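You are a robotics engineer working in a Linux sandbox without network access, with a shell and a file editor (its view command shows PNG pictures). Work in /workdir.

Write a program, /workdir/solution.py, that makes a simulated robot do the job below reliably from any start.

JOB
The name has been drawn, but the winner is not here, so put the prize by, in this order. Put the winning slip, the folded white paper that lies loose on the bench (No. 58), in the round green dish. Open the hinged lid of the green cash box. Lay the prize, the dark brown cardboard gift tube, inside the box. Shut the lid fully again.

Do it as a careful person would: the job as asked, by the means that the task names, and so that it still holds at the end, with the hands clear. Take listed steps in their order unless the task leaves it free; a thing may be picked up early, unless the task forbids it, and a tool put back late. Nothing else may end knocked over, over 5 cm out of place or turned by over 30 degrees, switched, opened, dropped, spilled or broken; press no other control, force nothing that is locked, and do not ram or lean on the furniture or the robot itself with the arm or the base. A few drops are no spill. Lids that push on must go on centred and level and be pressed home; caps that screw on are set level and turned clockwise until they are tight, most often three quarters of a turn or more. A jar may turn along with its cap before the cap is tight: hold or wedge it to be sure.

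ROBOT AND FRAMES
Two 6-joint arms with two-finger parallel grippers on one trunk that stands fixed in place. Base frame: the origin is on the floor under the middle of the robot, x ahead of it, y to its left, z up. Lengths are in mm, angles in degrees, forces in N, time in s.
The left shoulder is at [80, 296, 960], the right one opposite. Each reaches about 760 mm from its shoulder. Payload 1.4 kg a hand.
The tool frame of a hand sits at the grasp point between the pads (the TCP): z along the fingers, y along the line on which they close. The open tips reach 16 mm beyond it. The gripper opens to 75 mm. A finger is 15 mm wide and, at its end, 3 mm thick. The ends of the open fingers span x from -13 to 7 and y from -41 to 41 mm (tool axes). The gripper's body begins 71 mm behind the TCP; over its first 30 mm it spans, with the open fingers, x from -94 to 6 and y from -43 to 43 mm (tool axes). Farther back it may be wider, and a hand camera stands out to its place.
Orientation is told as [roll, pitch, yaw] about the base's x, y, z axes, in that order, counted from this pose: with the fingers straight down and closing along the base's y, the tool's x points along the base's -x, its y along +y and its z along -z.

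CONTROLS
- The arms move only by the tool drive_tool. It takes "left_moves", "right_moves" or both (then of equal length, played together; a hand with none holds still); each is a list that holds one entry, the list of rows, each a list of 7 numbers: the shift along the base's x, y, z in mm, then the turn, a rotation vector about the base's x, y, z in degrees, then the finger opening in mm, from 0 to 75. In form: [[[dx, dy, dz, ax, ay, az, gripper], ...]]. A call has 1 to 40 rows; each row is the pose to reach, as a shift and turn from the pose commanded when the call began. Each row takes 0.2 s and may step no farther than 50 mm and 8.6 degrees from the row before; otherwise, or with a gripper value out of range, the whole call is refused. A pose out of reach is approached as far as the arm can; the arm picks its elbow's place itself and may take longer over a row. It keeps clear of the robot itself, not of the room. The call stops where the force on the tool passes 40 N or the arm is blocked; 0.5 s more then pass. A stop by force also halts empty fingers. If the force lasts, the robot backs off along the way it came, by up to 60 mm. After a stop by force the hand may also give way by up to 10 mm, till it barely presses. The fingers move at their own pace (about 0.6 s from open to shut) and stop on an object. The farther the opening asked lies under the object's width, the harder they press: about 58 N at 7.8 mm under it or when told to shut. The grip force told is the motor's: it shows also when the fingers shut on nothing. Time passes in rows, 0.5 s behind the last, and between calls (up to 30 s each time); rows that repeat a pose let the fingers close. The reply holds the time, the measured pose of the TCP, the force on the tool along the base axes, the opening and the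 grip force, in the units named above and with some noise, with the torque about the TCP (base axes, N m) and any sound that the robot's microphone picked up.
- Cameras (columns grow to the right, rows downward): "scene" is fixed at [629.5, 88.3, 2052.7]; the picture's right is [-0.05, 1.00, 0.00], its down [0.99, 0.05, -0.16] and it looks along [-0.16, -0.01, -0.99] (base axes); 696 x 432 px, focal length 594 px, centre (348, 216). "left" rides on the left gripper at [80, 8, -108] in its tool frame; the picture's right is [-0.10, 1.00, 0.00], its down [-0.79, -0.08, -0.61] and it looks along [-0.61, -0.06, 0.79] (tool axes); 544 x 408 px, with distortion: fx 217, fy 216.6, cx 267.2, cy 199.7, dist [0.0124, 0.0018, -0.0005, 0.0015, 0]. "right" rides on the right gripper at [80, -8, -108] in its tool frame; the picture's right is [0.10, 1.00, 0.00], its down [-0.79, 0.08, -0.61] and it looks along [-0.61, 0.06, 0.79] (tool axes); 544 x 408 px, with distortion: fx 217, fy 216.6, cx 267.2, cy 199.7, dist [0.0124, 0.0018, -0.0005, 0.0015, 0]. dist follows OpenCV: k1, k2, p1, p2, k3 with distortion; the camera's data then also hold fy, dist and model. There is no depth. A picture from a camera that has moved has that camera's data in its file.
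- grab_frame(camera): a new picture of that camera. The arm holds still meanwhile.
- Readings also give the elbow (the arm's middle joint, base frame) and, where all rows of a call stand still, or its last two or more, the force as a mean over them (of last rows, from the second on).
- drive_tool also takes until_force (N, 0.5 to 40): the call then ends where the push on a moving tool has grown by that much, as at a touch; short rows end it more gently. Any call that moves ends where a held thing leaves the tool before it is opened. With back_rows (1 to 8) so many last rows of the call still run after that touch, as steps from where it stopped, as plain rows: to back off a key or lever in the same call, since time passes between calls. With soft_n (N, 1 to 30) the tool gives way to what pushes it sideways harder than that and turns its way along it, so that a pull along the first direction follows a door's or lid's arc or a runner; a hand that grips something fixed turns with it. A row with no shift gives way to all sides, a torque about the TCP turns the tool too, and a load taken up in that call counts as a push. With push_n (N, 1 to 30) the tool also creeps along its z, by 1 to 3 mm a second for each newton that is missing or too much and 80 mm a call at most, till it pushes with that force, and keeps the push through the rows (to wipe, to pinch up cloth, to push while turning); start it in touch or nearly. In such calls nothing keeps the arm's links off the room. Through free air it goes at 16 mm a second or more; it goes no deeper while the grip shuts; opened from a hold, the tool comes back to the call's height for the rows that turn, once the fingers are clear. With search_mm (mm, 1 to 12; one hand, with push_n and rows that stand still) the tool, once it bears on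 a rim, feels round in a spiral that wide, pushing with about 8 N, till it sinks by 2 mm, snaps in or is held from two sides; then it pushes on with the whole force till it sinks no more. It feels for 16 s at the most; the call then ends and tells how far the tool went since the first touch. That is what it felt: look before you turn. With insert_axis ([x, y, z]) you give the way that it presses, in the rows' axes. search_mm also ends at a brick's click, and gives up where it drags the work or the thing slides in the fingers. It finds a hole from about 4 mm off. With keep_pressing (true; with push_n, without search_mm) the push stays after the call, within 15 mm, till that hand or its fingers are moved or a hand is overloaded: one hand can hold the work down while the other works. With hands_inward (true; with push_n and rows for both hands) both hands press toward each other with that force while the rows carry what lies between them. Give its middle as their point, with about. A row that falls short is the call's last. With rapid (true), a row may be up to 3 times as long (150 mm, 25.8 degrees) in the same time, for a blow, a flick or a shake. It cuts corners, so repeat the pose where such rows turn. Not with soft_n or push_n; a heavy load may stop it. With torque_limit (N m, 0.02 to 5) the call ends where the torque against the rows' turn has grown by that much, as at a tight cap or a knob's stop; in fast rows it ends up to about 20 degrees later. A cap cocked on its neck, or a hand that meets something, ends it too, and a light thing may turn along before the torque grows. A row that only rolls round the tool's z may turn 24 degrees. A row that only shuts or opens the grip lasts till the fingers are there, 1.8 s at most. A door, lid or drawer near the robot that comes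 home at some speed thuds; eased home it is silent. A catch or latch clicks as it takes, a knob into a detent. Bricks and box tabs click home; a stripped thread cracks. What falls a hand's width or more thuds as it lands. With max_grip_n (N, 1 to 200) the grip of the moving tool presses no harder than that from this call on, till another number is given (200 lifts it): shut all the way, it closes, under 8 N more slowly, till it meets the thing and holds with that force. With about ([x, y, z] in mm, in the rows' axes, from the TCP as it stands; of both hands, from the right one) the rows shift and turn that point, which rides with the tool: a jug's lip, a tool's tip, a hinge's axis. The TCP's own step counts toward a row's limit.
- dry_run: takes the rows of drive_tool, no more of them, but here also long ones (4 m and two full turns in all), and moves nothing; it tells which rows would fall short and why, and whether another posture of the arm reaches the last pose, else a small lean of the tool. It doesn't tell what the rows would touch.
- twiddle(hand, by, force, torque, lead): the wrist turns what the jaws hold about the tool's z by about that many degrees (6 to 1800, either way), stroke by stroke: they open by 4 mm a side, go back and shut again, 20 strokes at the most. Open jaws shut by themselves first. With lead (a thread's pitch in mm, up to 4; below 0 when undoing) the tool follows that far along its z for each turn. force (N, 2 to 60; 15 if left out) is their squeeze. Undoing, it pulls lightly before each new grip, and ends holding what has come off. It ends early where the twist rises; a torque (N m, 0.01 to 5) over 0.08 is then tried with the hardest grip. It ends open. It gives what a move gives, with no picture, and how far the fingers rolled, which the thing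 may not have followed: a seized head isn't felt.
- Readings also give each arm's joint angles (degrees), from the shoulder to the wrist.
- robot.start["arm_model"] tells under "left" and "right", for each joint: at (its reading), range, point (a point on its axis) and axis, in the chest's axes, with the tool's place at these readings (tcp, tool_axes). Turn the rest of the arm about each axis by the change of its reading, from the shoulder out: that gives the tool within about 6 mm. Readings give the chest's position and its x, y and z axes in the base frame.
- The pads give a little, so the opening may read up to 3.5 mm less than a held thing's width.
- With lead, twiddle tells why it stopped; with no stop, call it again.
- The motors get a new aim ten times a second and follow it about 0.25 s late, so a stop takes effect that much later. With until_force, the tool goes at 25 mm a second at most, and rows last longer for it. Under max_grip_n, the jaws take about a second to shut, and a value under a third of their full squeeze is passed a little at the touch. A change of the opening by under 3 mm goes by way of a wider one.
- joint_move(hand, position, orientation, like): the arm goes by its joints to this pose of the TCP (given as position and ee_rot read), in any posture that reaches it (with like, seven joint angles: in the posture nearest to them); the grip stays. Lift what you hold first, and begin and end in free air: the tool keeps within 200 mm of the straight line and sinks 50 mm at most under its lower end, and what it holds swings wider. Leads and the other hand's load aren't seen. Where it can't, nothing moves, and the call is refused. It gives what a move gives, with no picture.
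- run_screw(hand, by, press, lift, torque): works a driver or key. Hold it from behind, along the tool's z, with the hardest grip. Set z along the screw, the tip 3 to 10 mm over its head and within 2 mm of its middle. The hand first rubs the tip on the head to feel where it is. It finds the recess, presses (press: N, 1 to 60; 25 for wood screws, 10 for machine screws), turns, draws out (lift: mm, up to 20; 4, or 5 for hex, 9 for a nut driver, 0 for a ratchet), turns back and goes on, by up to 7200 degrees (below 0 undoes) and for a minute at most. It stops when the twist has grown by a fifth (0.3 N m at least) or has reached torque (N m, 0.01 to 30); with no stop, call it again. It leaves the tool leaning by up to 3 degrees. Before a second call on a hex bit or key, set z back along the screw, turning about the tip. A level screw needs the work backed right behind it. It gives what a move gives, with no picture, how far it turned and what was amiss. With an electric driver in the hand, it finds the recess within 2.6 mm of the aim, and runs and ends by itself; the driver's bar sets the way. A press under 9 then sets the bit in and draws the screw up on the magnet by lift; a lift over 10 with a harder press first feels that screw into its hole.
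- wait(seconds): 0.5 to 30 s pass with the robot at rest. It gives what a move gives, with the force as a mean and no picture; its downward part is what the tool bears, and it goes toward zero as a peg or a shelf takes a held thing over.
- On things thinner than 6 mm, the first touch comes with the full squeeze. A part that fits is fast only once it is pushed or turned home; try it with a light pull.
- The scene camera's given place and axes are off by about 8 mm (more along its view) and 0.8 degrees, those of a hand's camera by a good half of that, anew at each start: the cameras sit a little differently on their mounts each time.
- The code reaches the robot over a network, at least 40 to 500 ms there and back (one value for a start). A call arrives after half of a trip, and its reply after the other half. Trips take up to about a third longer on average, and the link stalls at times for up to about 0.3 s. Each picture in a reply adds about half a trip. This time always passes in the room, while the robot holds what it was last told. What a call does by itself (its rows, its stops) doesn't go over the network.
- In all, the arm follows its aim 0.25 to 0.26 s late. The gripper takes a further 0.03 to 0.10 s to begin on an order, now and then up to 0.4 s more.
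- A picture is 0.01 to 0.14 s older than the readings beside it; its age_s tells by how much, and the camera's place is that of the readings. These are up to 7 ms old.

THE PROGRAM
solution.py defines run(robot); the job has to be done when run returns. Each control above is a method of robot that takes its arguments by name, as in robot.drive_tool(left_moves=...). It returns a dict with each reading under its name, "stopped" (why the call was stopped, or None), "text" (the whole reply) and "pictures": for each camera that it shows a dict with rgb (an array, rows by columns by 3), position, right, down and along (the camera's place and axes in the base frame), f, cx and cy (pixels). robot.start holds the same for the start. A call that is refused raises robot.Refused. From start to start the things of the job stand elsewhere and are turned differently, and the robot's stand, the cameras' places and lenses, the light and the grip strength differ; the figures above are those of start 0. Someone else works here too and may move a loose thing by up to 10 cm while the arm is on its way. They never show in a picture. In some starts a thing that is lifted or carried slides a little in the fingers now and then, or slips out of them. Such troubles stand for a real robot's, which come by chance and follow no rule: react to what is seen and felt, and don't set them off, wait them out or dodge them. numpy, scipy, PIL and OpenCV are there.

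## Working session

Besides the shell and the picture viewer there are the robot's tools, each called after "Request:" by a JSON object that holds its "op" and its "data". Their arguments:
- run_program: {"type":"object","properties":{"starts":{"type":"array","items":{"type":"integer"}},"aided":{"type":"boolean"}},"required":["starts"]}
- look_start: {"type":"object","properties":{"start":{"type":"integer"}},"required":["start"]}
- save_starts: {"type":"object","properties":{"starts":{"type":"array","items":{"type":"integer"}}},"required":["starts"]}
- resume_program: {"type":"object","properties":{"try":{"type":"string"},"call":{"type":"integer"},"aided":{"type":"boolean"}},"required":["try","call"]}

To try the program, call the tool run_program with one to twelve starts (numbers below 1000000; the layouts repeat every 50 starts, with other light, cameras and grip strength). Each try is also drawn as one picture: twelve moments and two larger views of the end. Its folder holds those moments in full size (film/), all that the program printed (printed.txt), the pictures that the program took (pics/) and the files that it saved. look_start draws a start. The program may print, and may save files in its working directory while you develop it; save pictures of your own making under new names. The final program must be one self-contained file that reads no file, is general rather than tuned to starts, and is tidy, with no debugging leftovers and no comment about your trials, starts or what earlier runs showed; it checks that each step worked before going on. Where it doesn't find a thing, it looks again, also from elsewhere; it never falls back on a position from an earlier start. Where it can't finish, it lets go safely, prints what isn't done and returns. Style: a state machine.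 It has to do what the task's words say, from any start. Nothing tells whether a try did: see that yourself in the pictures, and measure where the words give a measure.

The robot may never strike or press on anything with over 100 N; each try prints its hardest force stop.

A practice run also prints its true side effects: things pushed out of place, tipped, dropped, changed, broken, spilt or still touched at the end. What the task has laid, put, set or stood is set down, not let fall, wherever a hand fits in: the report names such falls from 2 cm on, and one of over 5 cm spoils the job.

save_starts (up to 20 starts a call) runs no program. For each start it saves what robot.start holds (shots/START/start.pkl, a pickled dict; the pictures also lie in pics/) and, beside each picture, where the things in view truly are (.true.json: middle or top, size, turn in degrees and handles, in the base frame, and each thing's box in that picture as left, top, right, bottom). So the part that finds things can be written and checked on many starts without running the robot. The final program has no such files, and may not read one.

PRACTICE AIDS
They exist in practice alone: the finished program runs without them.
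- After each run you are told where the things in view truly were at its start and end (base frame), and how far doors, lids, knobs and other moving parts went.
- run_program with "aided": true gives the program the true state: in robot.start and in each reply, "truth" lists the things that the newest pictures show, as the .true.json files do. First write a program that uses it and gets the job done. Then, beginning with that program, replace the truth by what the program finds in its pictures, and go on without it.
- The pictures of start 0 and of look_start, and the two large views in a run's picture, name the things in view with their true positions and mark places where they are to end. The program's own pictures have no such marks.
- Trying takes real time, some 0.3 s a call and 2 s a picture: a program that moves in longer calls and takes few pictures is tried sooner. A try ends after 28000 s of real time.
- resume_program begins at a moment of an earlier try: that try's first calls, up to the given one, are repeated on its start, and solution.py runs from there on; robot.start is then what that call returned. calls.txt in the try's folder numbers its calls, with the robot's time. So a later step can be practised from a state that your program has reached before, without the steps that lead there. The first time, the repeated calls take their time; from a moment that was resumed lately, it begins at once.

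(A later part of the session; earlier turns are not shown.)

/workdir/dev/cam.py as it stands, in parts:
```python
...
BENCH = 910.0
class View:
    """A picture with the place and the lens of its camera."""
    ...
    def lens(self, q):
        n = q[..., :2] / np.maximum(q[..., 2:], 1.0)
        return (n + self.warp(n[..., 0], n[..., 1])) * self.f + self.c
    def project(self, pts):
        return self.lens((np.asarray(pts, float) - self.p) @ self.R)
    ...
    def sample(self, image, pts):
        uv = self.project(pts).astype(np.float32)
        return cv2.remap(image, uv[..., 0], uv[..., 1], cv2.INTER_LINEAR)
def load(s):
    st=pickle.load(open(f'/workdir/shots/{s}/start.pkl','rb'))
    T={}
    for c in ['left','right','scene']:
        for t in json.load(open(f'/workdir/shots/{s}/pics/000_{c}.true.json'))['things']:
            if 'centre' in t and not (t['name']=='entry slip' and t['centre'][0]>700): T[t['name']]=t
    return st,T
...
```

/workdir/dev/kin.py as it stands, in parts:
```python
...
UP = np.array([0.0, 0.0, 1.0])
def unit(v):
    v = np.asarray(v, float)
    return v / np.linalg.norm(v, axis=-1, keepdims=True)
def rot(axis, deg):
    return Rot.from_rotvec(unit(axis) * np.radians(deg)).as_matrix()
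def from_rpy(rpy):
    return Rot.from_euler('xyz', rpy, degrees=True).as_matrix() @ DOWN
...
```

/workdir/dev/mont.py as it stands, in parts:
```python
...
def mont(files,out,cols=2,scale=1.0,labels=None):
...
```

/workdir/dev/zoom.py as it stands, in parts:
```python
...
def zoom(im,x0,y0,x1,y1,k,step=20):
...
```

View /workdir/dev/m1.png

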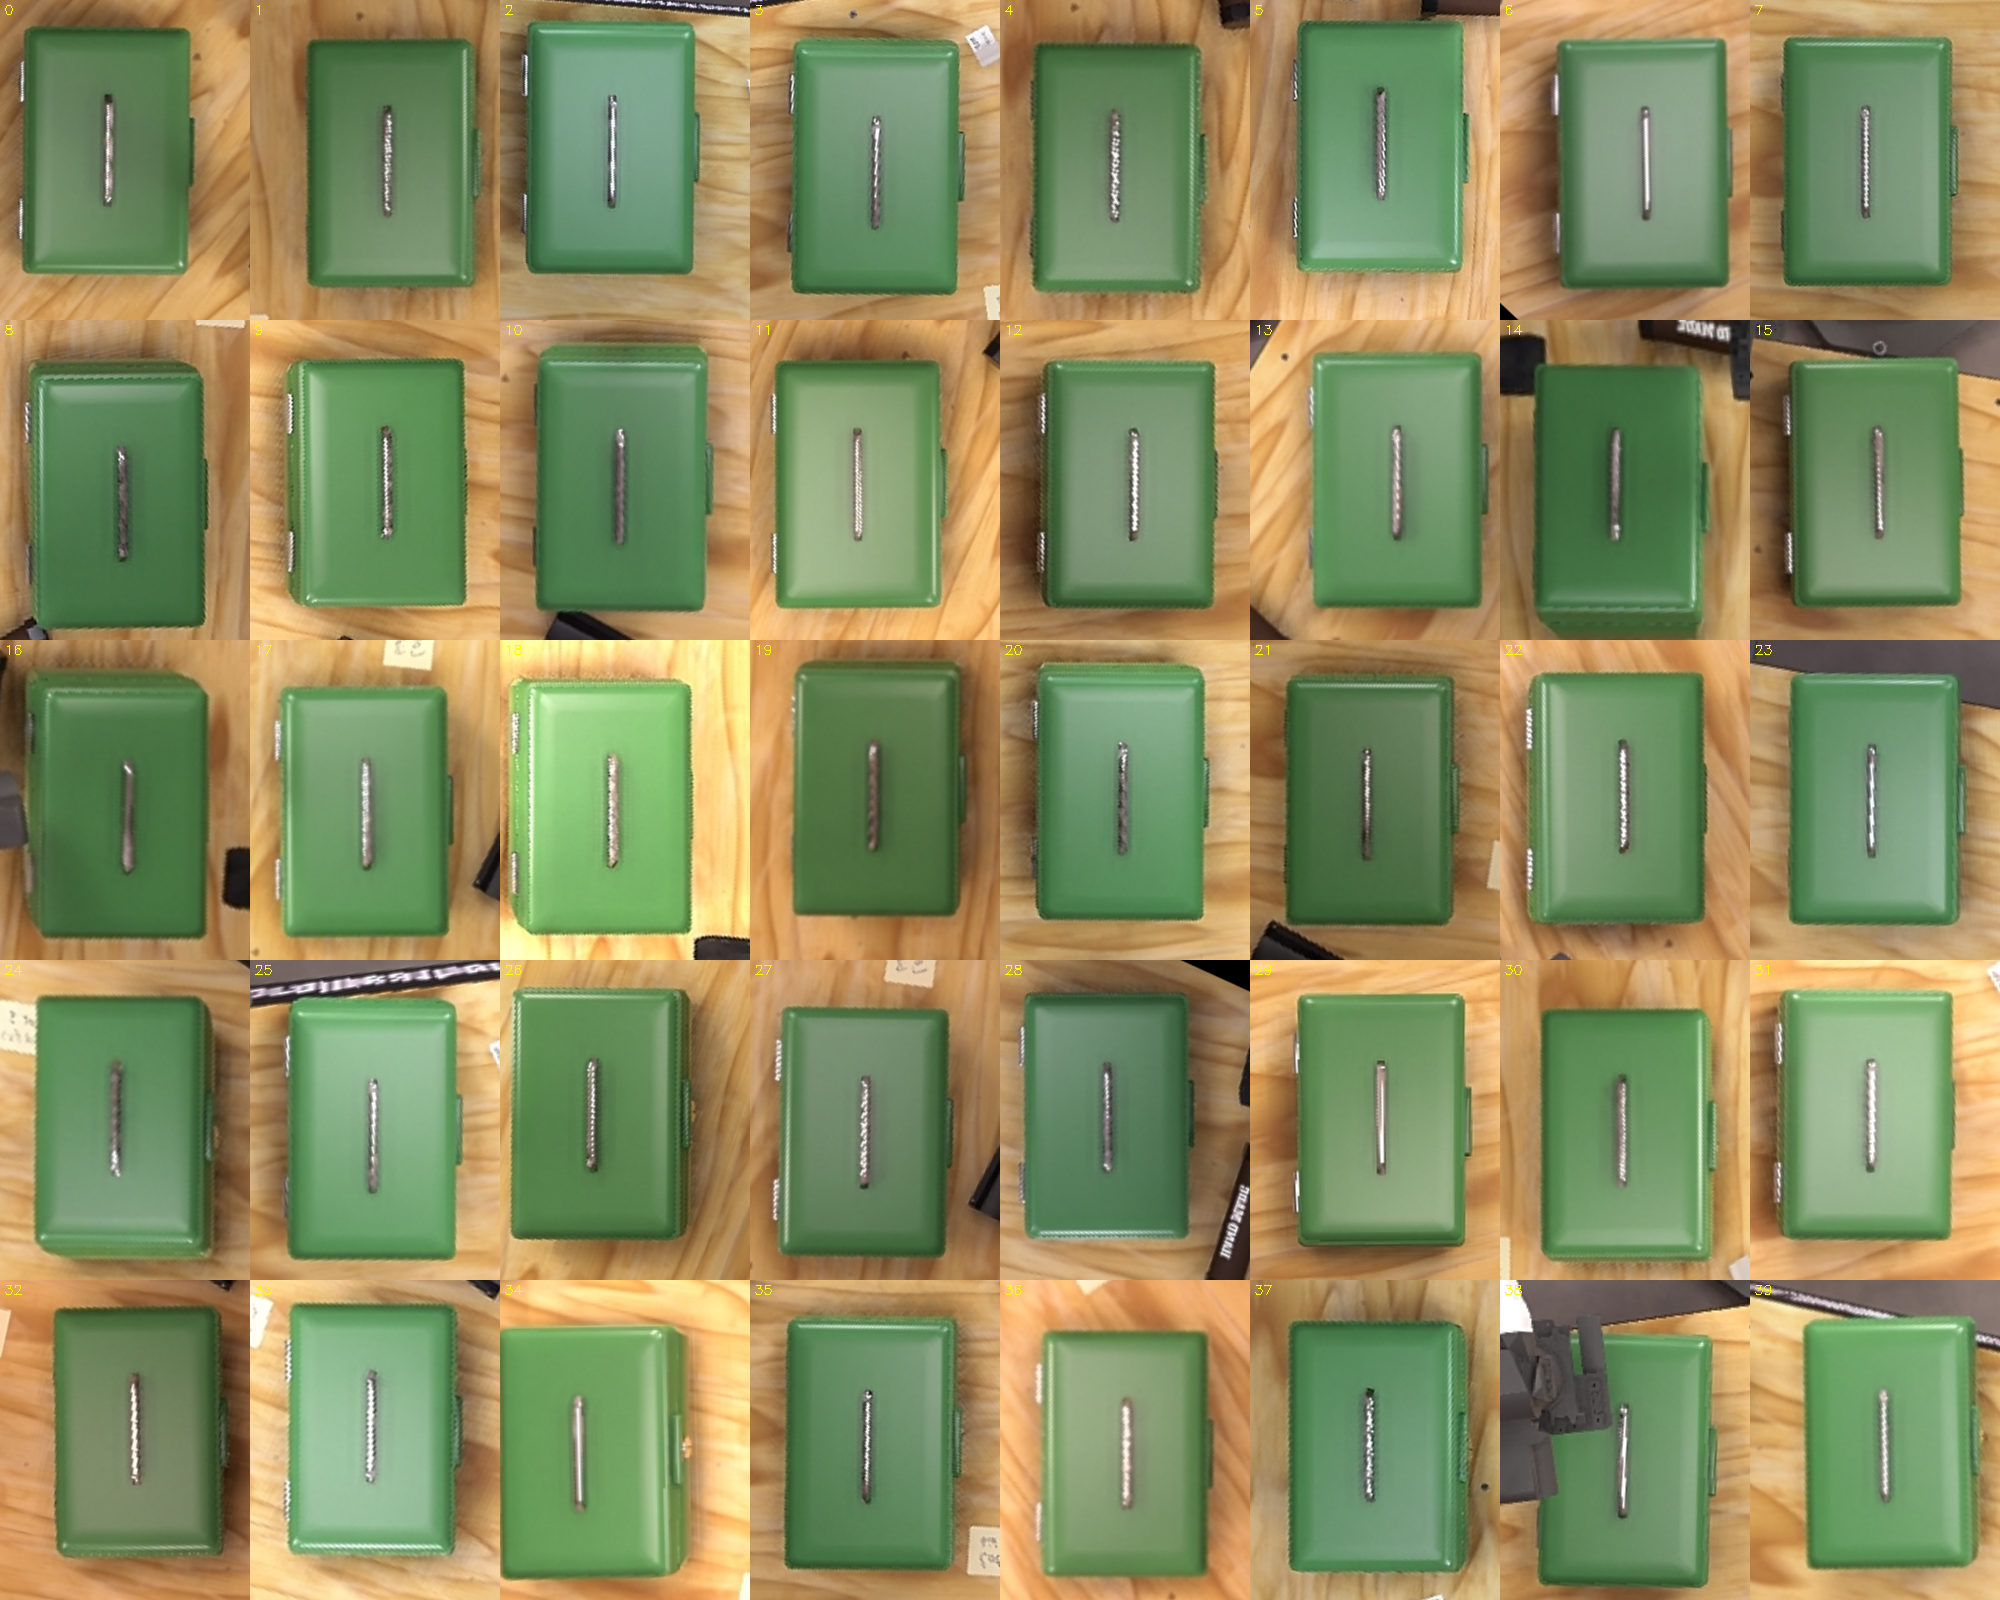

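```bash
cd /workdir; cat > dev/reg.py <<'E'
from cam import *
import copy
from scipy.optimize import least_squares
from scipy import ndimage
def blur(a, s):
    return cv2.GaussianBlur(a, (0, 0), s)
def wood_mask(rgb):
    r, g, b = cv2.split(blur(rgb.astype(np.float32), 0.8))
    m = (r > 75) & (r > 0.97 * g) & (g > 0.55 * r) & (g - b > 0.09 * g)
    return cv2.erode(m.astype(np.uint8), np.ones((5, 5), np.uint8)).astype(np.float32)
def grain(rgb):
    a = rgb.astype(np.float32)
    return np.log(a[..., 2] + 0.5 * a[..., 1] + 20)
def detail(a, m):
    low = lambda x, s: blur(x * m, s) / (blur(m, s) + 1e-3)
    d = low(a, 0.9) - low(a, 4.0)
    return m * d / np.sqrt(low(d * d, 7.0) + 0.008 ** 2)
def moved(view, x, about):
    v = copy.copy(view)
    Q = Rot.from_rotvec(np.radians(x[3:])).as_matrix()
    v.p, v.R = about + Q @ (view.p - about) + x[:3], Q @ view.R
    return v
def half(a):
    return cv2.resize(a, None, fx=0.5, fy=0.5, interpolation=cv2.INTER_AREA)
def pair(view, scene, rays):
    d = rays @ view.R.T.astype(np.float32)
    t = np.float32(BENCH - view.p[2]) / np.minimum(d[..., 2:], -1e-3)
    P = view.p.astype(np.float32) + d * t
    s = scene.sample(np.dstack([grain(scene.rgb), wood_mask(scene.rgb)]), P)
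    ok = (d[..., 2] < -0.16 * np.linalg.norm(d, axis=-1))
    m = (half(s[..., 1] * wood_mask(view.rgb) * ok) > 0.99).astype(np.float32)
    return detail(half(grain(view.rgb)), m), detail(half(s[..., 0]), m), m, half(P)
def register(view, scene, about, dbg=None, spread=(9., 9., 5., 3., 3., 3.)):
    spread = np.array(spread)
    grid = np.stack(np.meshgrid(np.arange(view.w), np.arange(view.h)), -1)
    rays = (view.rays(grid) @ view.R).astype(np.float32)
    x = np.zeros(6); rng = np.random.default_rng(0)
    k = 14
    for reach in (22, 8):
        a, b, m, P = pair(moved(view, x, about), scene, rays)
        pad = cv2.copyMakeBorder(a, reach, reach, reach, reach, cv2.BORDER_CONSTANT)
        maps, at = [], []
        for v in range(k, a.shape[0] - k, 12):
            for u in range(k, a.shape[1] - k, 16):
                if m[v, u] and m[v - k:v + k + 1, u - k:u + k + 1].mean() > 0.45:
                    c = cv2.matchTemplate(pad[v - k:v + k + 1 + 2 * reach, u - k:u + k + 1 + 2 * reach], b[v - k:v + k + 1, u - k:u + k + 1], cv2.TM_CCORR_NORMED)
                    maps.append(np.pad(np.maximum(c, 0) ** 2, 1)); at.append((u, v))
        if len(at) < 8: return None
        maps, at = np.array(maps), np.array(at); pts = P[at[:, 1], at[:, 0]]
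        def score(X, maps):
            Q = Rot.from_rotvec(np.radians(X[:, 3:])).as_matrix()
            q = ((pts - about - X[:, None, :3]) @ Q + about - view.p) @ view.R
            d = np.clip(np.rint(view.lens(q) / 2 - 0.25 - at + reach + 1), 0, 2 * reach + 2).astype(int)
            return maps[np.arange(len(at)), d[..., 1], d[..., 0]].mean(1) - 0.002 * ((X / spread) ** 2).sum(1)
        X = x[None]
        wide = ndimage.maximum_filter(maps, (1, 3, 3))
        for i, (size, keep) in enumerate([(1.1, 60), (0.4, 40), (0.25, 20), (0.15, 10), (0.08, 5), (0.04, 1)]):
            if reach < 10: size = min(size, 0.4)
            X = np.vstack([X, X[rng.integers(len(X), size=2500)] + rng.normal(size=(2500, 6)) * spread * size])
            s = score(X, wide if i < 3 else maps); X = X[np.argsort(-s)[:keep]]
        x = X[0]
    for it in range(6):
        v = moved(view, x, about)
        a, b, m, P = pair(v, scene, rays)
        ok = cv2.erode(m, np.ones((3, 3), np.uint8)) > 0
        gy, gx = np.gradient((a + b) / 2)
        fit = blur(a * b, 6) / np.sqrt(blur(a * a, 6) * blur(b * b, 6) + 1e-6)
        w = np.clip(fit[ok], 0, 1) ** 4
        base = v.project(P[ok]); g = np.stack([gx[ok], gy[ok]], 1)
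        J = np.stack([((moved(view, x + e, about).project(P[ok]) - base) * g).sum(1) * 5 for e in np.eye(6) * 0.1], 1)
        H = (J.T * w) @ J / 12 
        x = x + 1.3 * np.linalg.solve(H + np.diag(spread ** -2.), (J.T * w) @ (b - a)[ok] / 12 - x / spread ** 2)
    q = (a * b).sum() / np.sqrt((a * a).sum() * (b * b).sum())
    if dbg is not None: dbg.append(np.clip(np.dstack([a, b, a]) * 50 + 128, 0, 255).astype(np.uint8))
    return x, q, int(ok.sum()), np.sqrt(np.diag(np.linalg.inv(H + np.diag(spread ** -2.))))
E
python3 - <<'E'
import sys; sys.path.insert(0,'dev')
from reg import *; from mont import mont
np.set_printoptions(precision=1,suppress=True,linewidth=200)
L=pickle.load(open('runs/004_start14/log.pkl','rb'))
scene=View(L[25][1]['pictures']['scene']); dbg=[]
for i,(tag,r) in enumerate(L):
    if tag=='go': last=r
    if tag in('left','right') and i not in (13,15,17,20,23):
        t=time.time(); res=register(View(r['pictures'][tag]),scene,np.array(last[tag+'_position']),dbg)
        print(i,tag,last[tag+'_position'],res,round(time.time()-t,1))
mont(dbg,'dev/m1.png',3,2)
E
```

```text
1 left [328.3, 224.4, 1038.9] (array([  9.2, -18.7,  -1.5,  -2.1,  -1.4,  -0. ]), np.float32(0.96121436), 14553, array([0.4, 0.8, 0.7, 0.1, 0.2, 0.1])) 0.6
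3 left [383.4, 223.0, 1011.1] (array([  8.6, -17.6,   0.9,  -1.9,  -1.3,  -0.5]), np.float32(0.9679187), 18502, array([0.2, 0.5, 0.4, 0.1, 0.1, 0.1])) 0.6
6 left [395.7, 222.4, 965.9] (array([  8.2, -18.2,   1.9,  -1.8,  -1.3,  -0.8]), np.float32(0.97074133), 22219, array([0.2, 0.4, 0.2, 0.1, 0.1, 0.1])) 0.6
8 left [394.8, 224.5, 958.9] (array([  8.2, -18.3,   2. ,  -1.8,  -1.3,  -0.7]), np.float32(0.96785253), 23312, array([0.2, 0.3, 0.2, 0.1, 0.1, 0.1])) 0.7
10 right [237.3, -461.4, 1033.9] (array([  4. , -18.3,  -4.6,  -0.8,  -2.9,   0. ]), np.float32(0.85284376), 2780, array([2.8, 3.8, 3.6, 0.4, 0.4, 0.4])) 0.4
35 right [495.9, 27.8, 1013.4] (array([  4.6, -13.9,   0.5,   1.2,  -1.8,   1. ]), np.float32(0.97005314), 15694, array([0.2, 0.4, 0.2, 0.2, 0.1, 0.1])) 0.5
37 right [414.3, 52.1, 982.5] (array([  6.6, -14.4,  -0.2,   1.3,  -1.6,   0.6]), np.float32(0.97579384), 15661, array([0.2, 0.4, 0.2, 0.2, 0.1, 0.1])) 0.5
40 left [496.1, 226.1, 1046.8] (array([  8.4, -17.1,   0.3,  -1.7,  -1.4,  -0.6]), np.float32(0.93208194), 9849, array([0.4, 1.1, 0.6, 0.1, 0.2, 0.1])) 0.4
```

View /workdir/dev/m1.png

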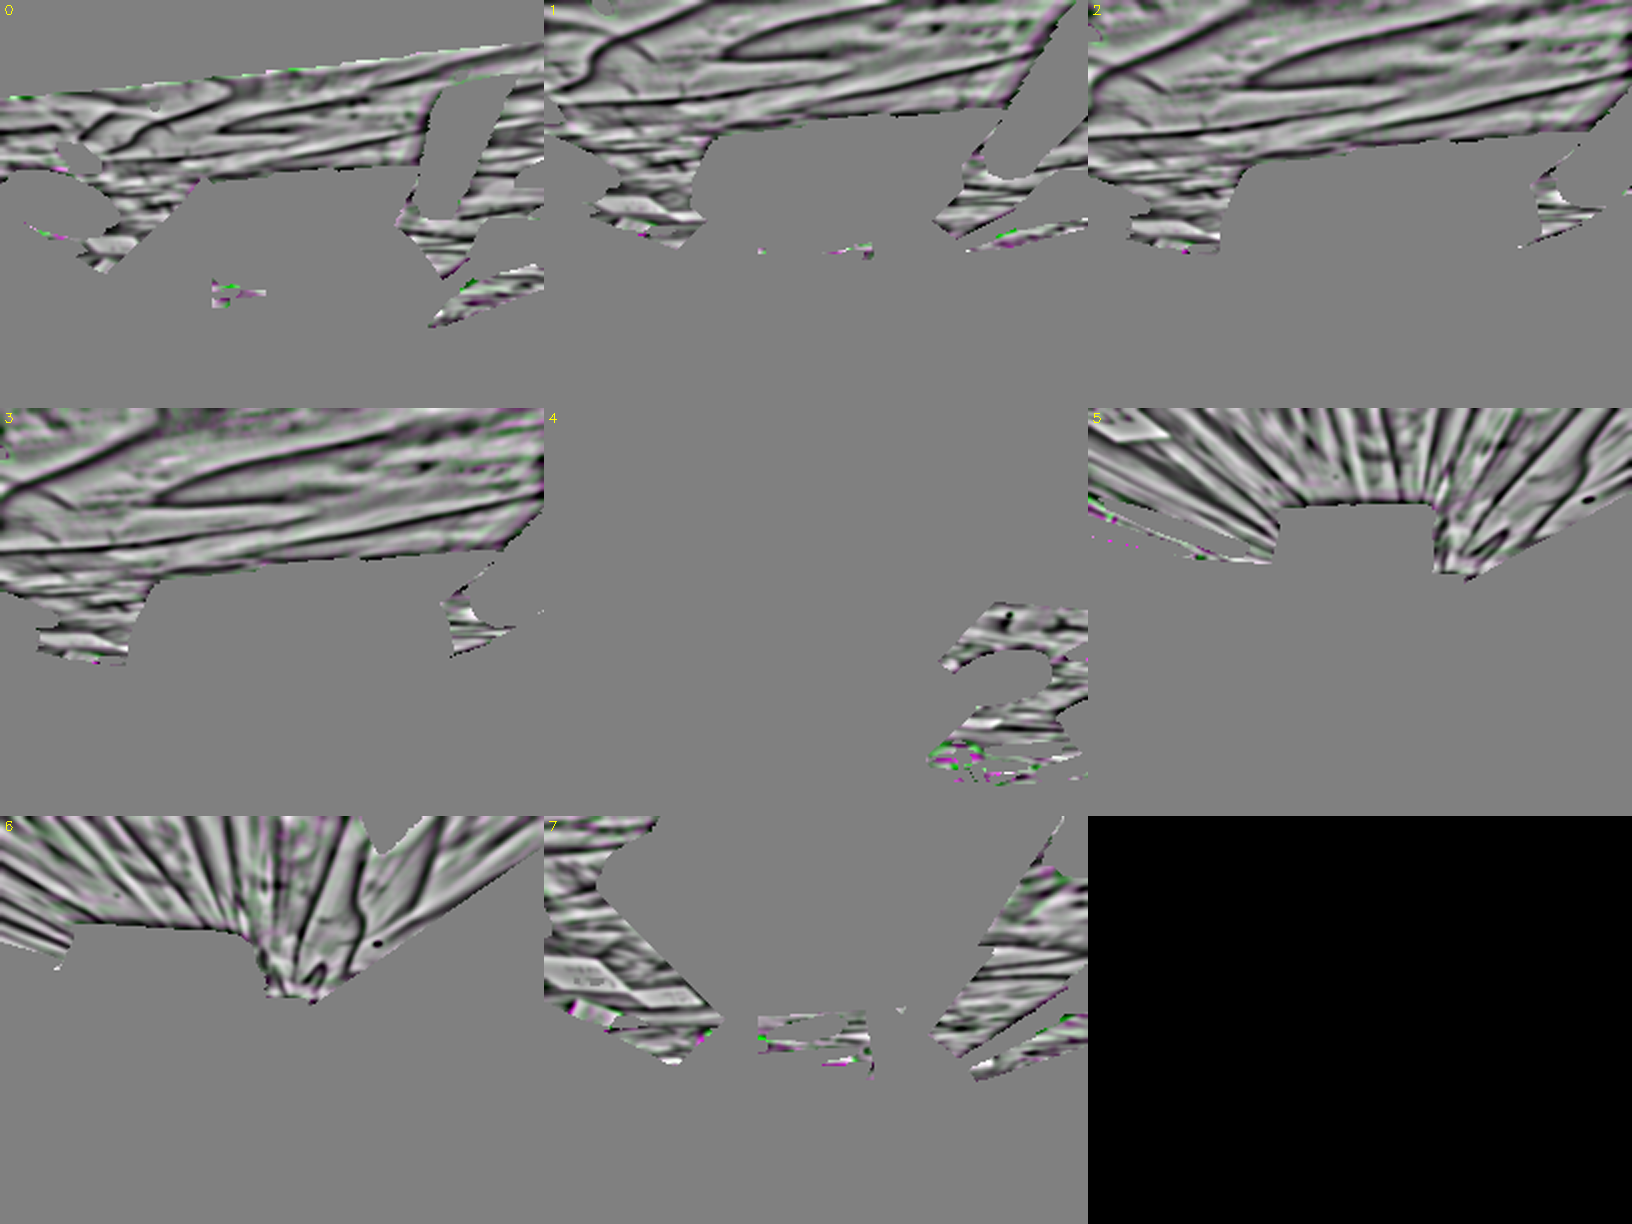

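```bash
cd /workdir; cat > dev/t1.py <<'E'
import sys; sys.path.insert(0,'dev')
from reg import *; from mont import mont; from zoom import zoom
np.set_printoptions(precision=1,suppress=True,linewidth=200)
L=pickle.load(open('runs/004_start14/log.pkl','rb'))
scene=View(L[25][1]['pictures']['scene']); V={}
for i,(tag,r) in enumerate(L):
    if tag=='go': last=r
    if tag in('left','right') and i not in (10,13,15,17,20,23):
        v=View(r['pictures'][tag]); ab=np.array(last[tag+'_position']); V[i]=moved(v,register(v,scene,ab)[0],ab)
V['s']=scene
pickle.dump(V,open('dev/V.pkl','wb'))
def tri(obs):
    A=np.zeros((3,3));b=np.zeros(3)
    for k,px in obs:
        v=V[k]; px=np.array(px,float) if k=='s' else np.array([543,407])-px
        d=unit(v.rays(px)); M=(np.eye(3)-np.outer(d,d)); A+=M;b+=M@v.p
    P=np.linalg.solve(A,b)
    return P,[np.round(V[k].project(P)-(px if k=='s' else np.array([543,407])-px),1) for k,px in obs]
print('handle foot right',tri([(40,(335,253)),(3,(307.5,176.5)),(35,(274,220))]))
print('handle foot left',tri([(40,(203,266.5)),(3,(218,181.5))]))
print('handle knee right',tri([(40,(324,247)),(3,(299,172)),(35,(271.5,213))]))
print('tab right',tri([(3,(308.5,228.5)),(37,(289.5,210.5)),]))
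P='runs/004_start14/pics/'
g=lambda f:(255*(cv2.imread(P+f+'.png')[::-1,::-1]/255.)**0.7).astype(np.uint8)
mont([zoom(g('002_left'),170,110,390,250,4),zoom(g('007_left'),190,110,350,250,4),zoom(g('009_left'),190,110,350,250,4),zoom(g('046_left'),200,330,400,408,4)],'dev/m1.png',2)
E
python3 dev/t1.py
```

```text
handle foot right (array([526.2, 156.7, 992.5]), [array([-0.3,  1. ]), array([0.3, 0.1]), array([ 0.5, -0.6])])
handle foot left (array([519.3, 264.3, 992.3]), [array([-1., -0.]), array([0.7, 0.1])])
handle knee right (array([ 524.3,  167.8, 1000.1]), [array([-0.2, -0.1]), array([0.2, 1. ]), array([ 0.3, -0.8])])
tab right (array([440.3, 172.8, 969.9]), [array([-0. , -0.1]), array([-0.,  0.])])
```

View /workdir/dev/m1.png

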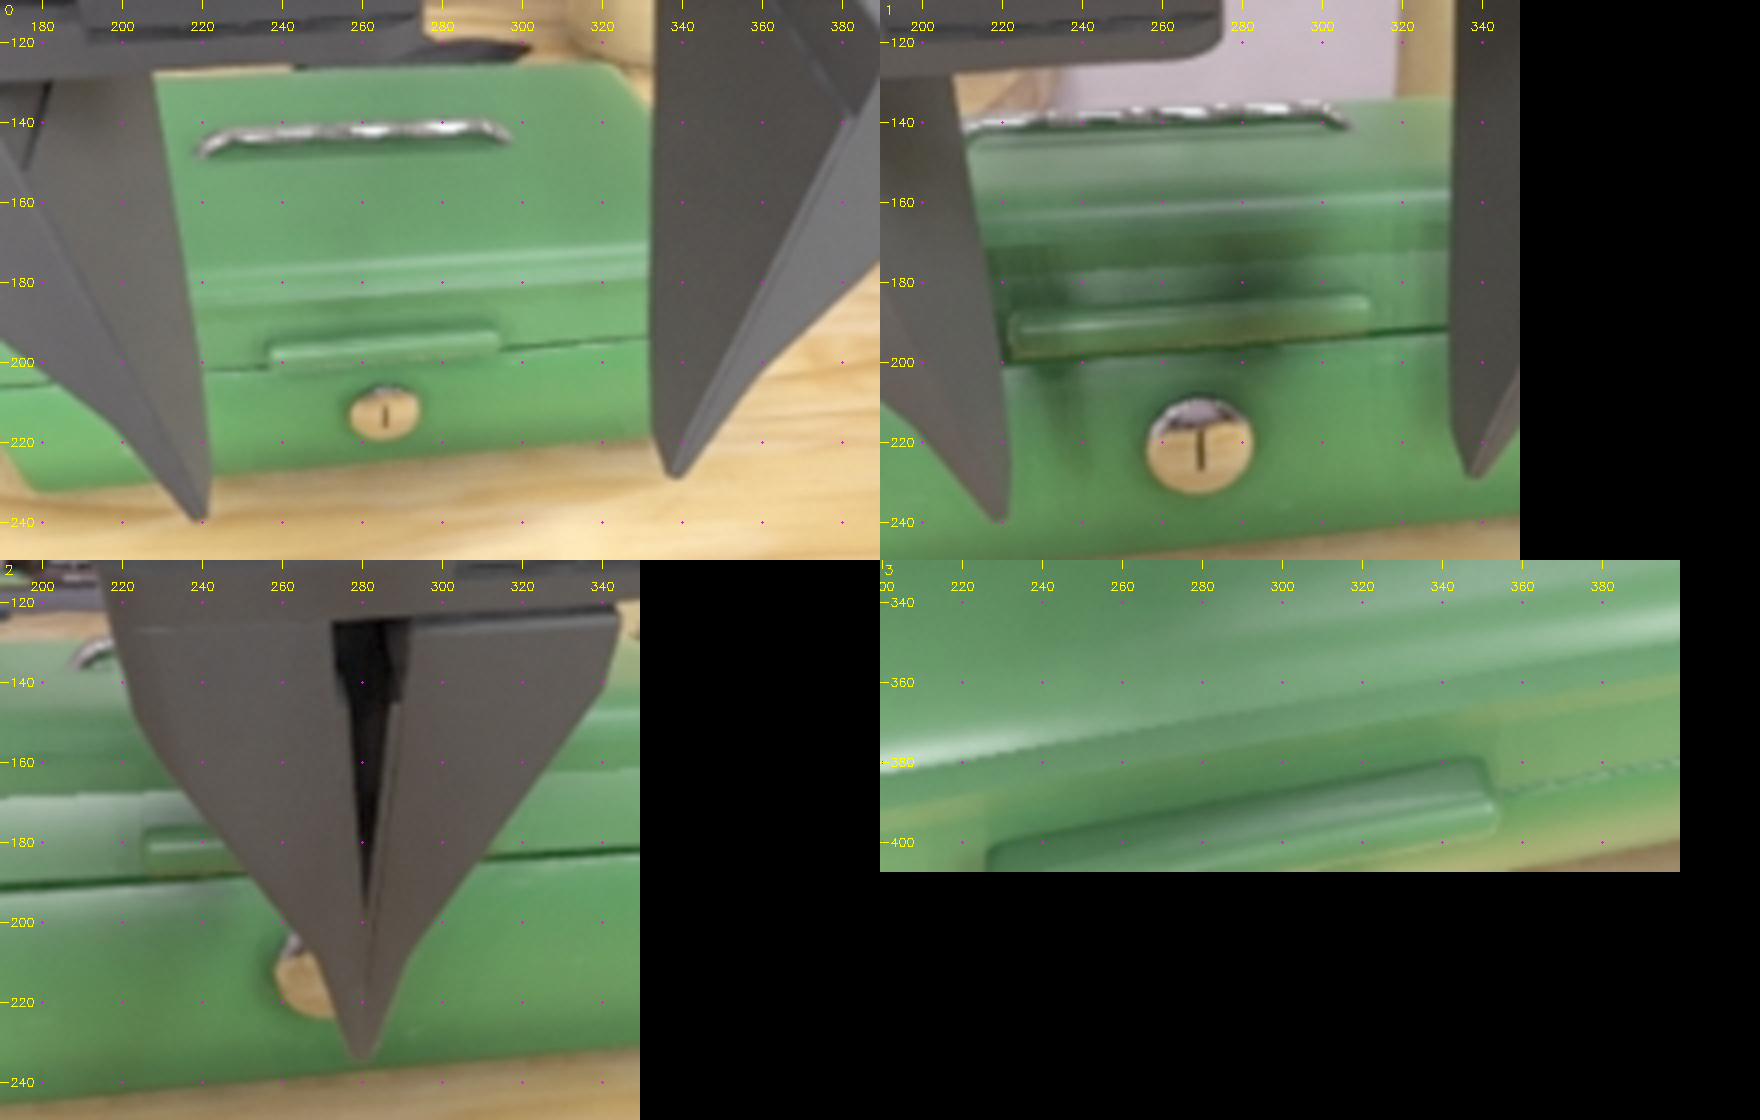

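```bash
cd /workdir; cat > dev/box.py <<'E'
from reg import *
def greenness(rgb):
    r, g, b = cv2.split(rgb.astype(np.float32))
    return blur(g - r, 0.6)
def ring(a, b, r, z):
    t = np.radians([0, 30, 60, 90])
    q = np.stack([a - r + r * np.cos(t), b - r + r * np.sin(t), 0 * t + z], 1)
    return np.vstack([q * [i, j, 1] for i in (1, -1) for j in (1, -1)])
def shape(s):
    a, b, zs, ins, zt, dr = s
    return np.vstack([ring(a, b, 9, 912), ring(a, b, 9, 964), ring(a - dr, b - dr, 9, zs), ring(a - ins, b - ins, 9, zt - 1), ring(a - 30, b - 30, 9, zt)])
def edges(view, pts, G, reach):
    uv = view.project(pts)
    hull = cv2.convexHull(uv.astype(np.float32), returnPoints=False)[:, 0]
    W, N = [], []
    for i, j in zip(hull, np.roll(hull, -1)):
        d = uv[j] - uv[i]; L = np.linalg.norm(d)
        for t in (np.arange(int(min(L, 600) / 3)) + 0.5) / max(1, int(min(L, 600) / 3)):
            w = np.zeros(len(pts)); w[i] = 1 - t; w[j] = t
            W.append(w); N.append([d[1] / L, -d[0] / L])
    W, N = np.array(W), np.array(N); c = view.project(W @ pts)
    s = np.arange(-reach, reach + .1, .25)
    q = (c[:, None] + N[:, None] * s[:, None]).astype(np.float32)
    prof = cv2.remap(G, q[..., 0], q[..., 1], cv2.INTER_CUBIC, borderValue=np.nan)
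    d = prof[:, :-8] - prof[:, 8:]
    k = np.nan_to_num(d).argmax(1)
    ok = np.isfinite(prof).all(1) & (prof[:, 0] > 8) & (prof[:, -1] < -15)
    return W[ok], N[ok], (c + N * s[k + 4][:, None])[ok]
E
cat > dev/t2.py <<'E'
import sys; sys.path.insert(0,'dev')
from box import *; from mont import mont
np.set_printoptions(precision=1,suppress=True,linewidth=200)
V=pickle.load(open('dev/V.pkl','rb'))
x=np.array([523,210,183.5,82,125,984,14,992,0.5])
place=lambda x:shape(x[3:])@rot(UP,x[2]).T+[x[0],x[1],0]
for keys,free in ((list(V),9),(['s'],3),(['s'],5),([1],3),([3],3),([35],3),([40],3)):
  y=x.copy()
  for it in range(4):
    E={k:edges(V[k],place(y),greenness(V[k].rgb),6) for k in keys}
    f=lambda z:np.concatenate([((V[k].project(W@place(np.r_[z,y[free:]]))-t)*N).sum(1) for k,(W,N,t) in E.items()])
    r=least_squares(f,y[:free],loss='soft_l1',f_scale=.5); y[:free]=r.x
  print(keys,y,np.std(r.fun))
  if free==9:x=y
L=pickle.load(open('runs/004_start14/log.pkl','rb'))
for i,h in((0,'left'),(34,'right')):
    r=L[i][1]; p=np.array(r[h+'_position']); R=from_rpy(r[h+'_ee_rot']); v=View(L[i+1][1]['pictures'][h])
    print((v.p-p)@R); np.set_printoptions(precision=4); print(R.T@v.R); np.set_printoptions(precision=1)
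    print(np.array([543,407])-v.project(p+np.array([[6,39.3,15],[6,-39.3,15]])@R.T))
    if h=='left':
        for px in [[(219,240),(222,228),(220,202),(216.5,180),(207,228),(196,215),(180,202)],[(338,229),(332.5,217),(331.5,195),(332,170),(348,216),(358,203),(380,182)]]:
            d=v.rays(np.array([543,407])-np.array(px))@R; c=(v.p-p)@R
            print(c+d*((6-c[0])/d[:,:1]))
E
python3 dev/t2.py
```

```text
[1, 3, 6, 8, 35, 37, 40, 's'] [524.9 210.7 182.7  76.8 118.1 980.8   3.5 991.4  -8. ] 1.1490725589457207
['s'] [522.9 212.3 182.9  76.8 118.1 980.8   3.5 991.4  -8. ] 0.8615347441468539
['s'] [523.5 212.3 182.8  75.8 115.7 980.8   3.5 991.4  -8. ] 0.8291042769794533
[1] [525.4 210.2 182.8  76.8 118.1 980.8   3.5 991.4  -8. ] 0.7826073424096911
[3] [525.1 210.7 182.7  76.8 118.1 980.8   3.5 991.4  -8. ] 0.9467111938818713
[35] [525.8 212.  182.2  76.8 118.1 980.8   3.5 991.4  -8. ] 1.139184906747873
[40] [524.6 210.5 182.7  76.8 118.1 980.8   3.5 991.4  -8. ] 0.5461939841550989
[  79.3    8.3 -107.9]
[[-0.0976 -0.7867 -0.6096]
 [ 0.9952 -0.0764 -0.0607]
 [ 0.0012 -0.6126  0.7904]]
[[217.  238.9]
 [336.4 228.8]]
[[  6.   38.4  16.6]
 [  6.   33.8   2.8]
 [  6.   30.1 -21.4]
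 [  6.   28.5 -37.2]
 [  6.   42.3   1.5]
 [  6.   44.9 -12. ]
 [  6.   49.3 -23.7]]
[[  6.  -40.5  15.4]
 [  6.  -33.6   0.6]
 [  6.  -28.6 -20.4]
 [  6.  -25.1 -38.6]
 [  6.  -43.4   0.9]
 [  6.  -45.9 -11.6]
 [  6.  -52.5 -27.9]]
[  79.1   -8.1 -108.6]
[[ 0.0985 -0.7872 -0.6088]
 [ 0.9951  0.0789  0.059 ]
 [ 0.0015 -0.6116  0.7911]]
[[216.  229.3]
 [335.  239.5]]
```

```bash
cd /workdir; cat > dev/t3.py <<'E'
import sys; sys.path.insert(0,'dev')
from box import *; from mont import mont
V=pickle.load(open('dev/V.pkl','rb'))
x=np.array([523.5,211,182.8,82.5,125,984,14,992,0.5])
ims=[]
for k in [3,35,37,40,'s',1]:
    v=V[k]; im=cv2.resize(v.rgb[...,::-1],None,fx=3,fy=3,interpolation=cv2.INTER_CUBIC)
    uv=v.project(shape(x[3:])@rot(UP,x[2]).T+[x[0],x[1],0])*3+1
    for p in uv: cv2.circle(im,tuple(int(a) for a in p),1,(255,0,255),-1)
    cv2.polylines(im,[cv2.convexHull(uv.astype(np.int32))],True,(0,0,255),1)
    c=uv.mean(0).astype(int); ims.append(im[max(0,c[1]-240):c[1]+240,max(0,c[0]-470):c[0]+470][::-1,::-1].copy())
mont(ims,'dev/m1.png',2)
E
python3 dev/t3.py
```

```text
(no output)
```

View /workdir/dev/m1.png

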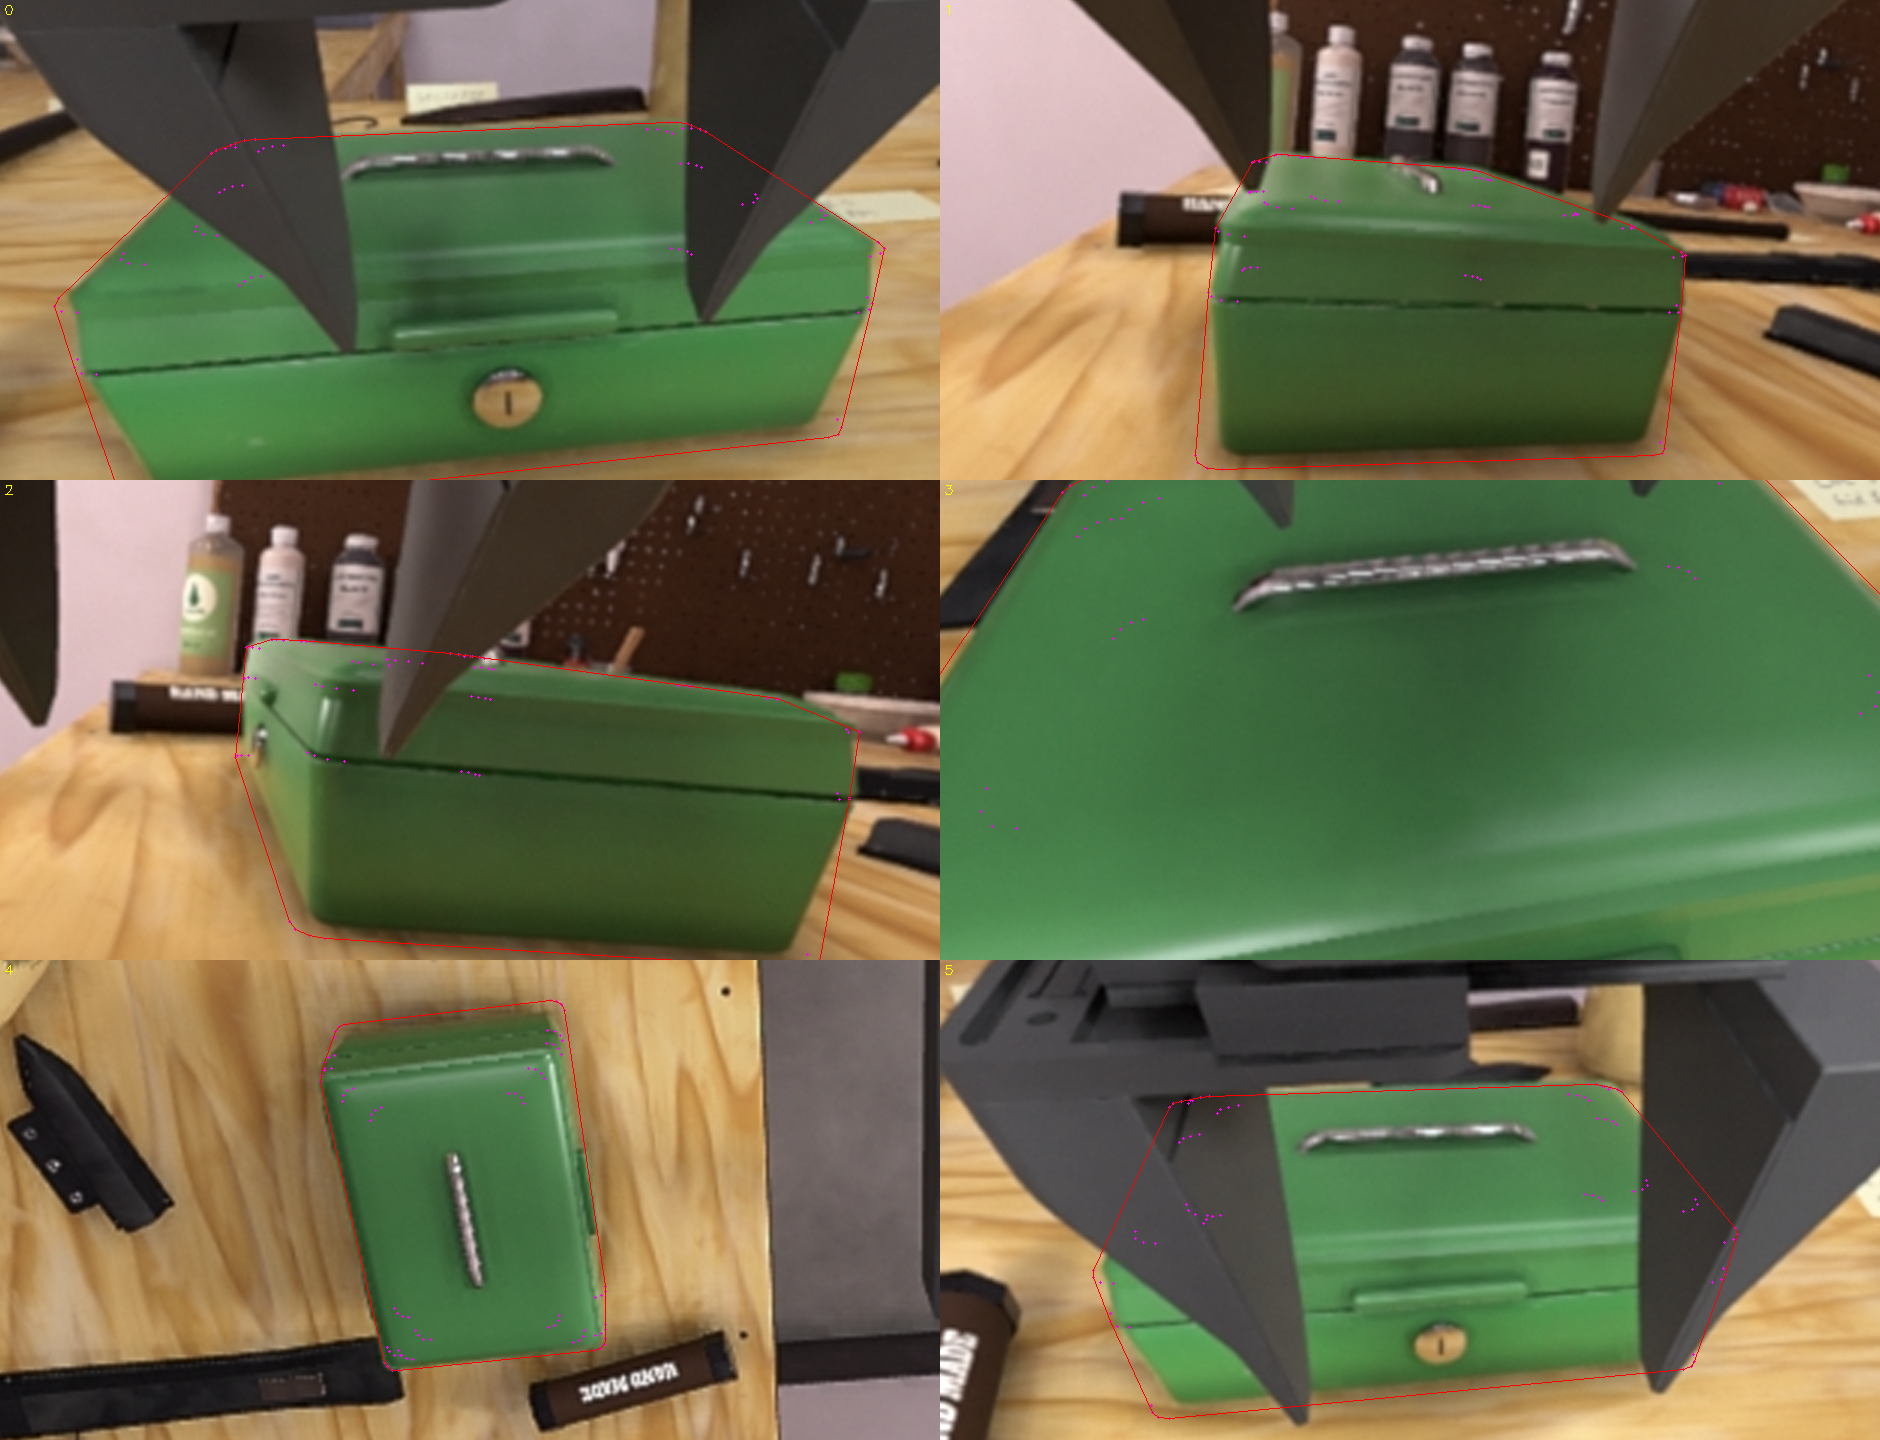

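```bash
cd /workdir; sed -i 's/a, b, zs, ins, zt, dr = s/a, b, zs, ins, zt, dr, db = s/; s/ring(a, b, 9, 912)/ring(a - db, b - db, 9, 911)/' dev/box.py; sed -i 's/984,14,992,0.5\])/984,14,992,2,6])/' dev/t2.py; python3 dev/t2.py | head -7
cat > dev/fing.py <<'E'
from box import *
CAM_AT = {'left': np.array([79.3, 8.1, -108.2]), 'right': np.array([79.3, -8.1, -108.2])}
def outline_of_fingers():
    line = np.array([[-15, 37.5, -3], [-2.5, 37.5, 14.5], [6, 38.2, 15], [6, 40.4, 15], [6, 42.8, 1], [6, 45.4, -12], [6, 49.8, -24]])
    return [line, line[::-1] * [1, -1, 1]]
E
cat > dev/t4.py <<'E'
import sys; sys.path.insert(0,'dev')
from box import *; from mont import mont; from zoom import zoom
np.set_printoptions(precision=2,suppress=True,linewidth=200)
ims=[]
for h in('left','right'):
  C=[];RR=[];D=[]
  for s in range(50):
    st,T=load(s); v=View(st['pictures'][h]); p=np.array(st[h+'_position']); R=from_rpy(st[h+'_ee_rot'])
    C.append((v.p-p)@R); RR.append(R.T@v.R); D.append(np.r_[v.f,v.c,v.dist[0]])
    if p[2]>1000 and h=='left': ims.append(v.rgb[150:250,170:390,::-1])
  print(h,np.mean(C,0),np.std(C,0),np.std(RR,0).max()*57,np.std(D,0)); print(np.round(np.mean(RR,0),4).tolist())
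mont(ims,'dev/m1.png',4,2)
E
python3 dev/t4.py
```

```text
[1, 3, 6, 8, 35, 37, 40, 's'] [525.6 210.9 182.4  82.9 124.2 985.1  12.4 992.    2.2   6. ] 1.0170916484169423
['s'] [524.7 213.4 182.8  82.9 124.2 985.1  12.4 992.    2.2   6. ] 1.0349842113123304
['s'] [524.7 213.1 182.9  83.6 122.2 985.1  12.4 992.    2.2   6. ] 0.7795858894924227
[1] [526.4 211.  182.9  82.9 124.2 985.1  12.4 992.    2.2   6. ] 0.2801950843392557
[3] [526.  210.5 182.7  82.9 124.2 985.1  12.4 992.    2.2   6. ] 0.4877681516700315
[35] [527.  213.4 181.3  82.9 124.2 985.1  12.4 992.    2.2   6. ] 0.900004185567049
[40] [525.1 210.9 182.6  82.9 124.2 985.1  12.4 992.    2.2   6. ] 0.510100802990767
left [  79.82    7.84 -107.89] [0.31 0.3  0.21] 0.0588355361102102 [0. 0. 0. 0. 0.]
[[-0.0974, -0.7869, -0.6093], [0.9952, -0.0769, -0.0599], [0.0003, -0.6122, 0.7907]]
right [  79.78   -7.84 -108.78] [0.5  0.42 0.32] 0.05544020971709655 [0. 0. 0. 0. 0.]
[[0.0975, -0.787, -0.6092], [0.9952, 0.0771, 0.0596], [0.0001, -0.6121, 0.7908]]
```

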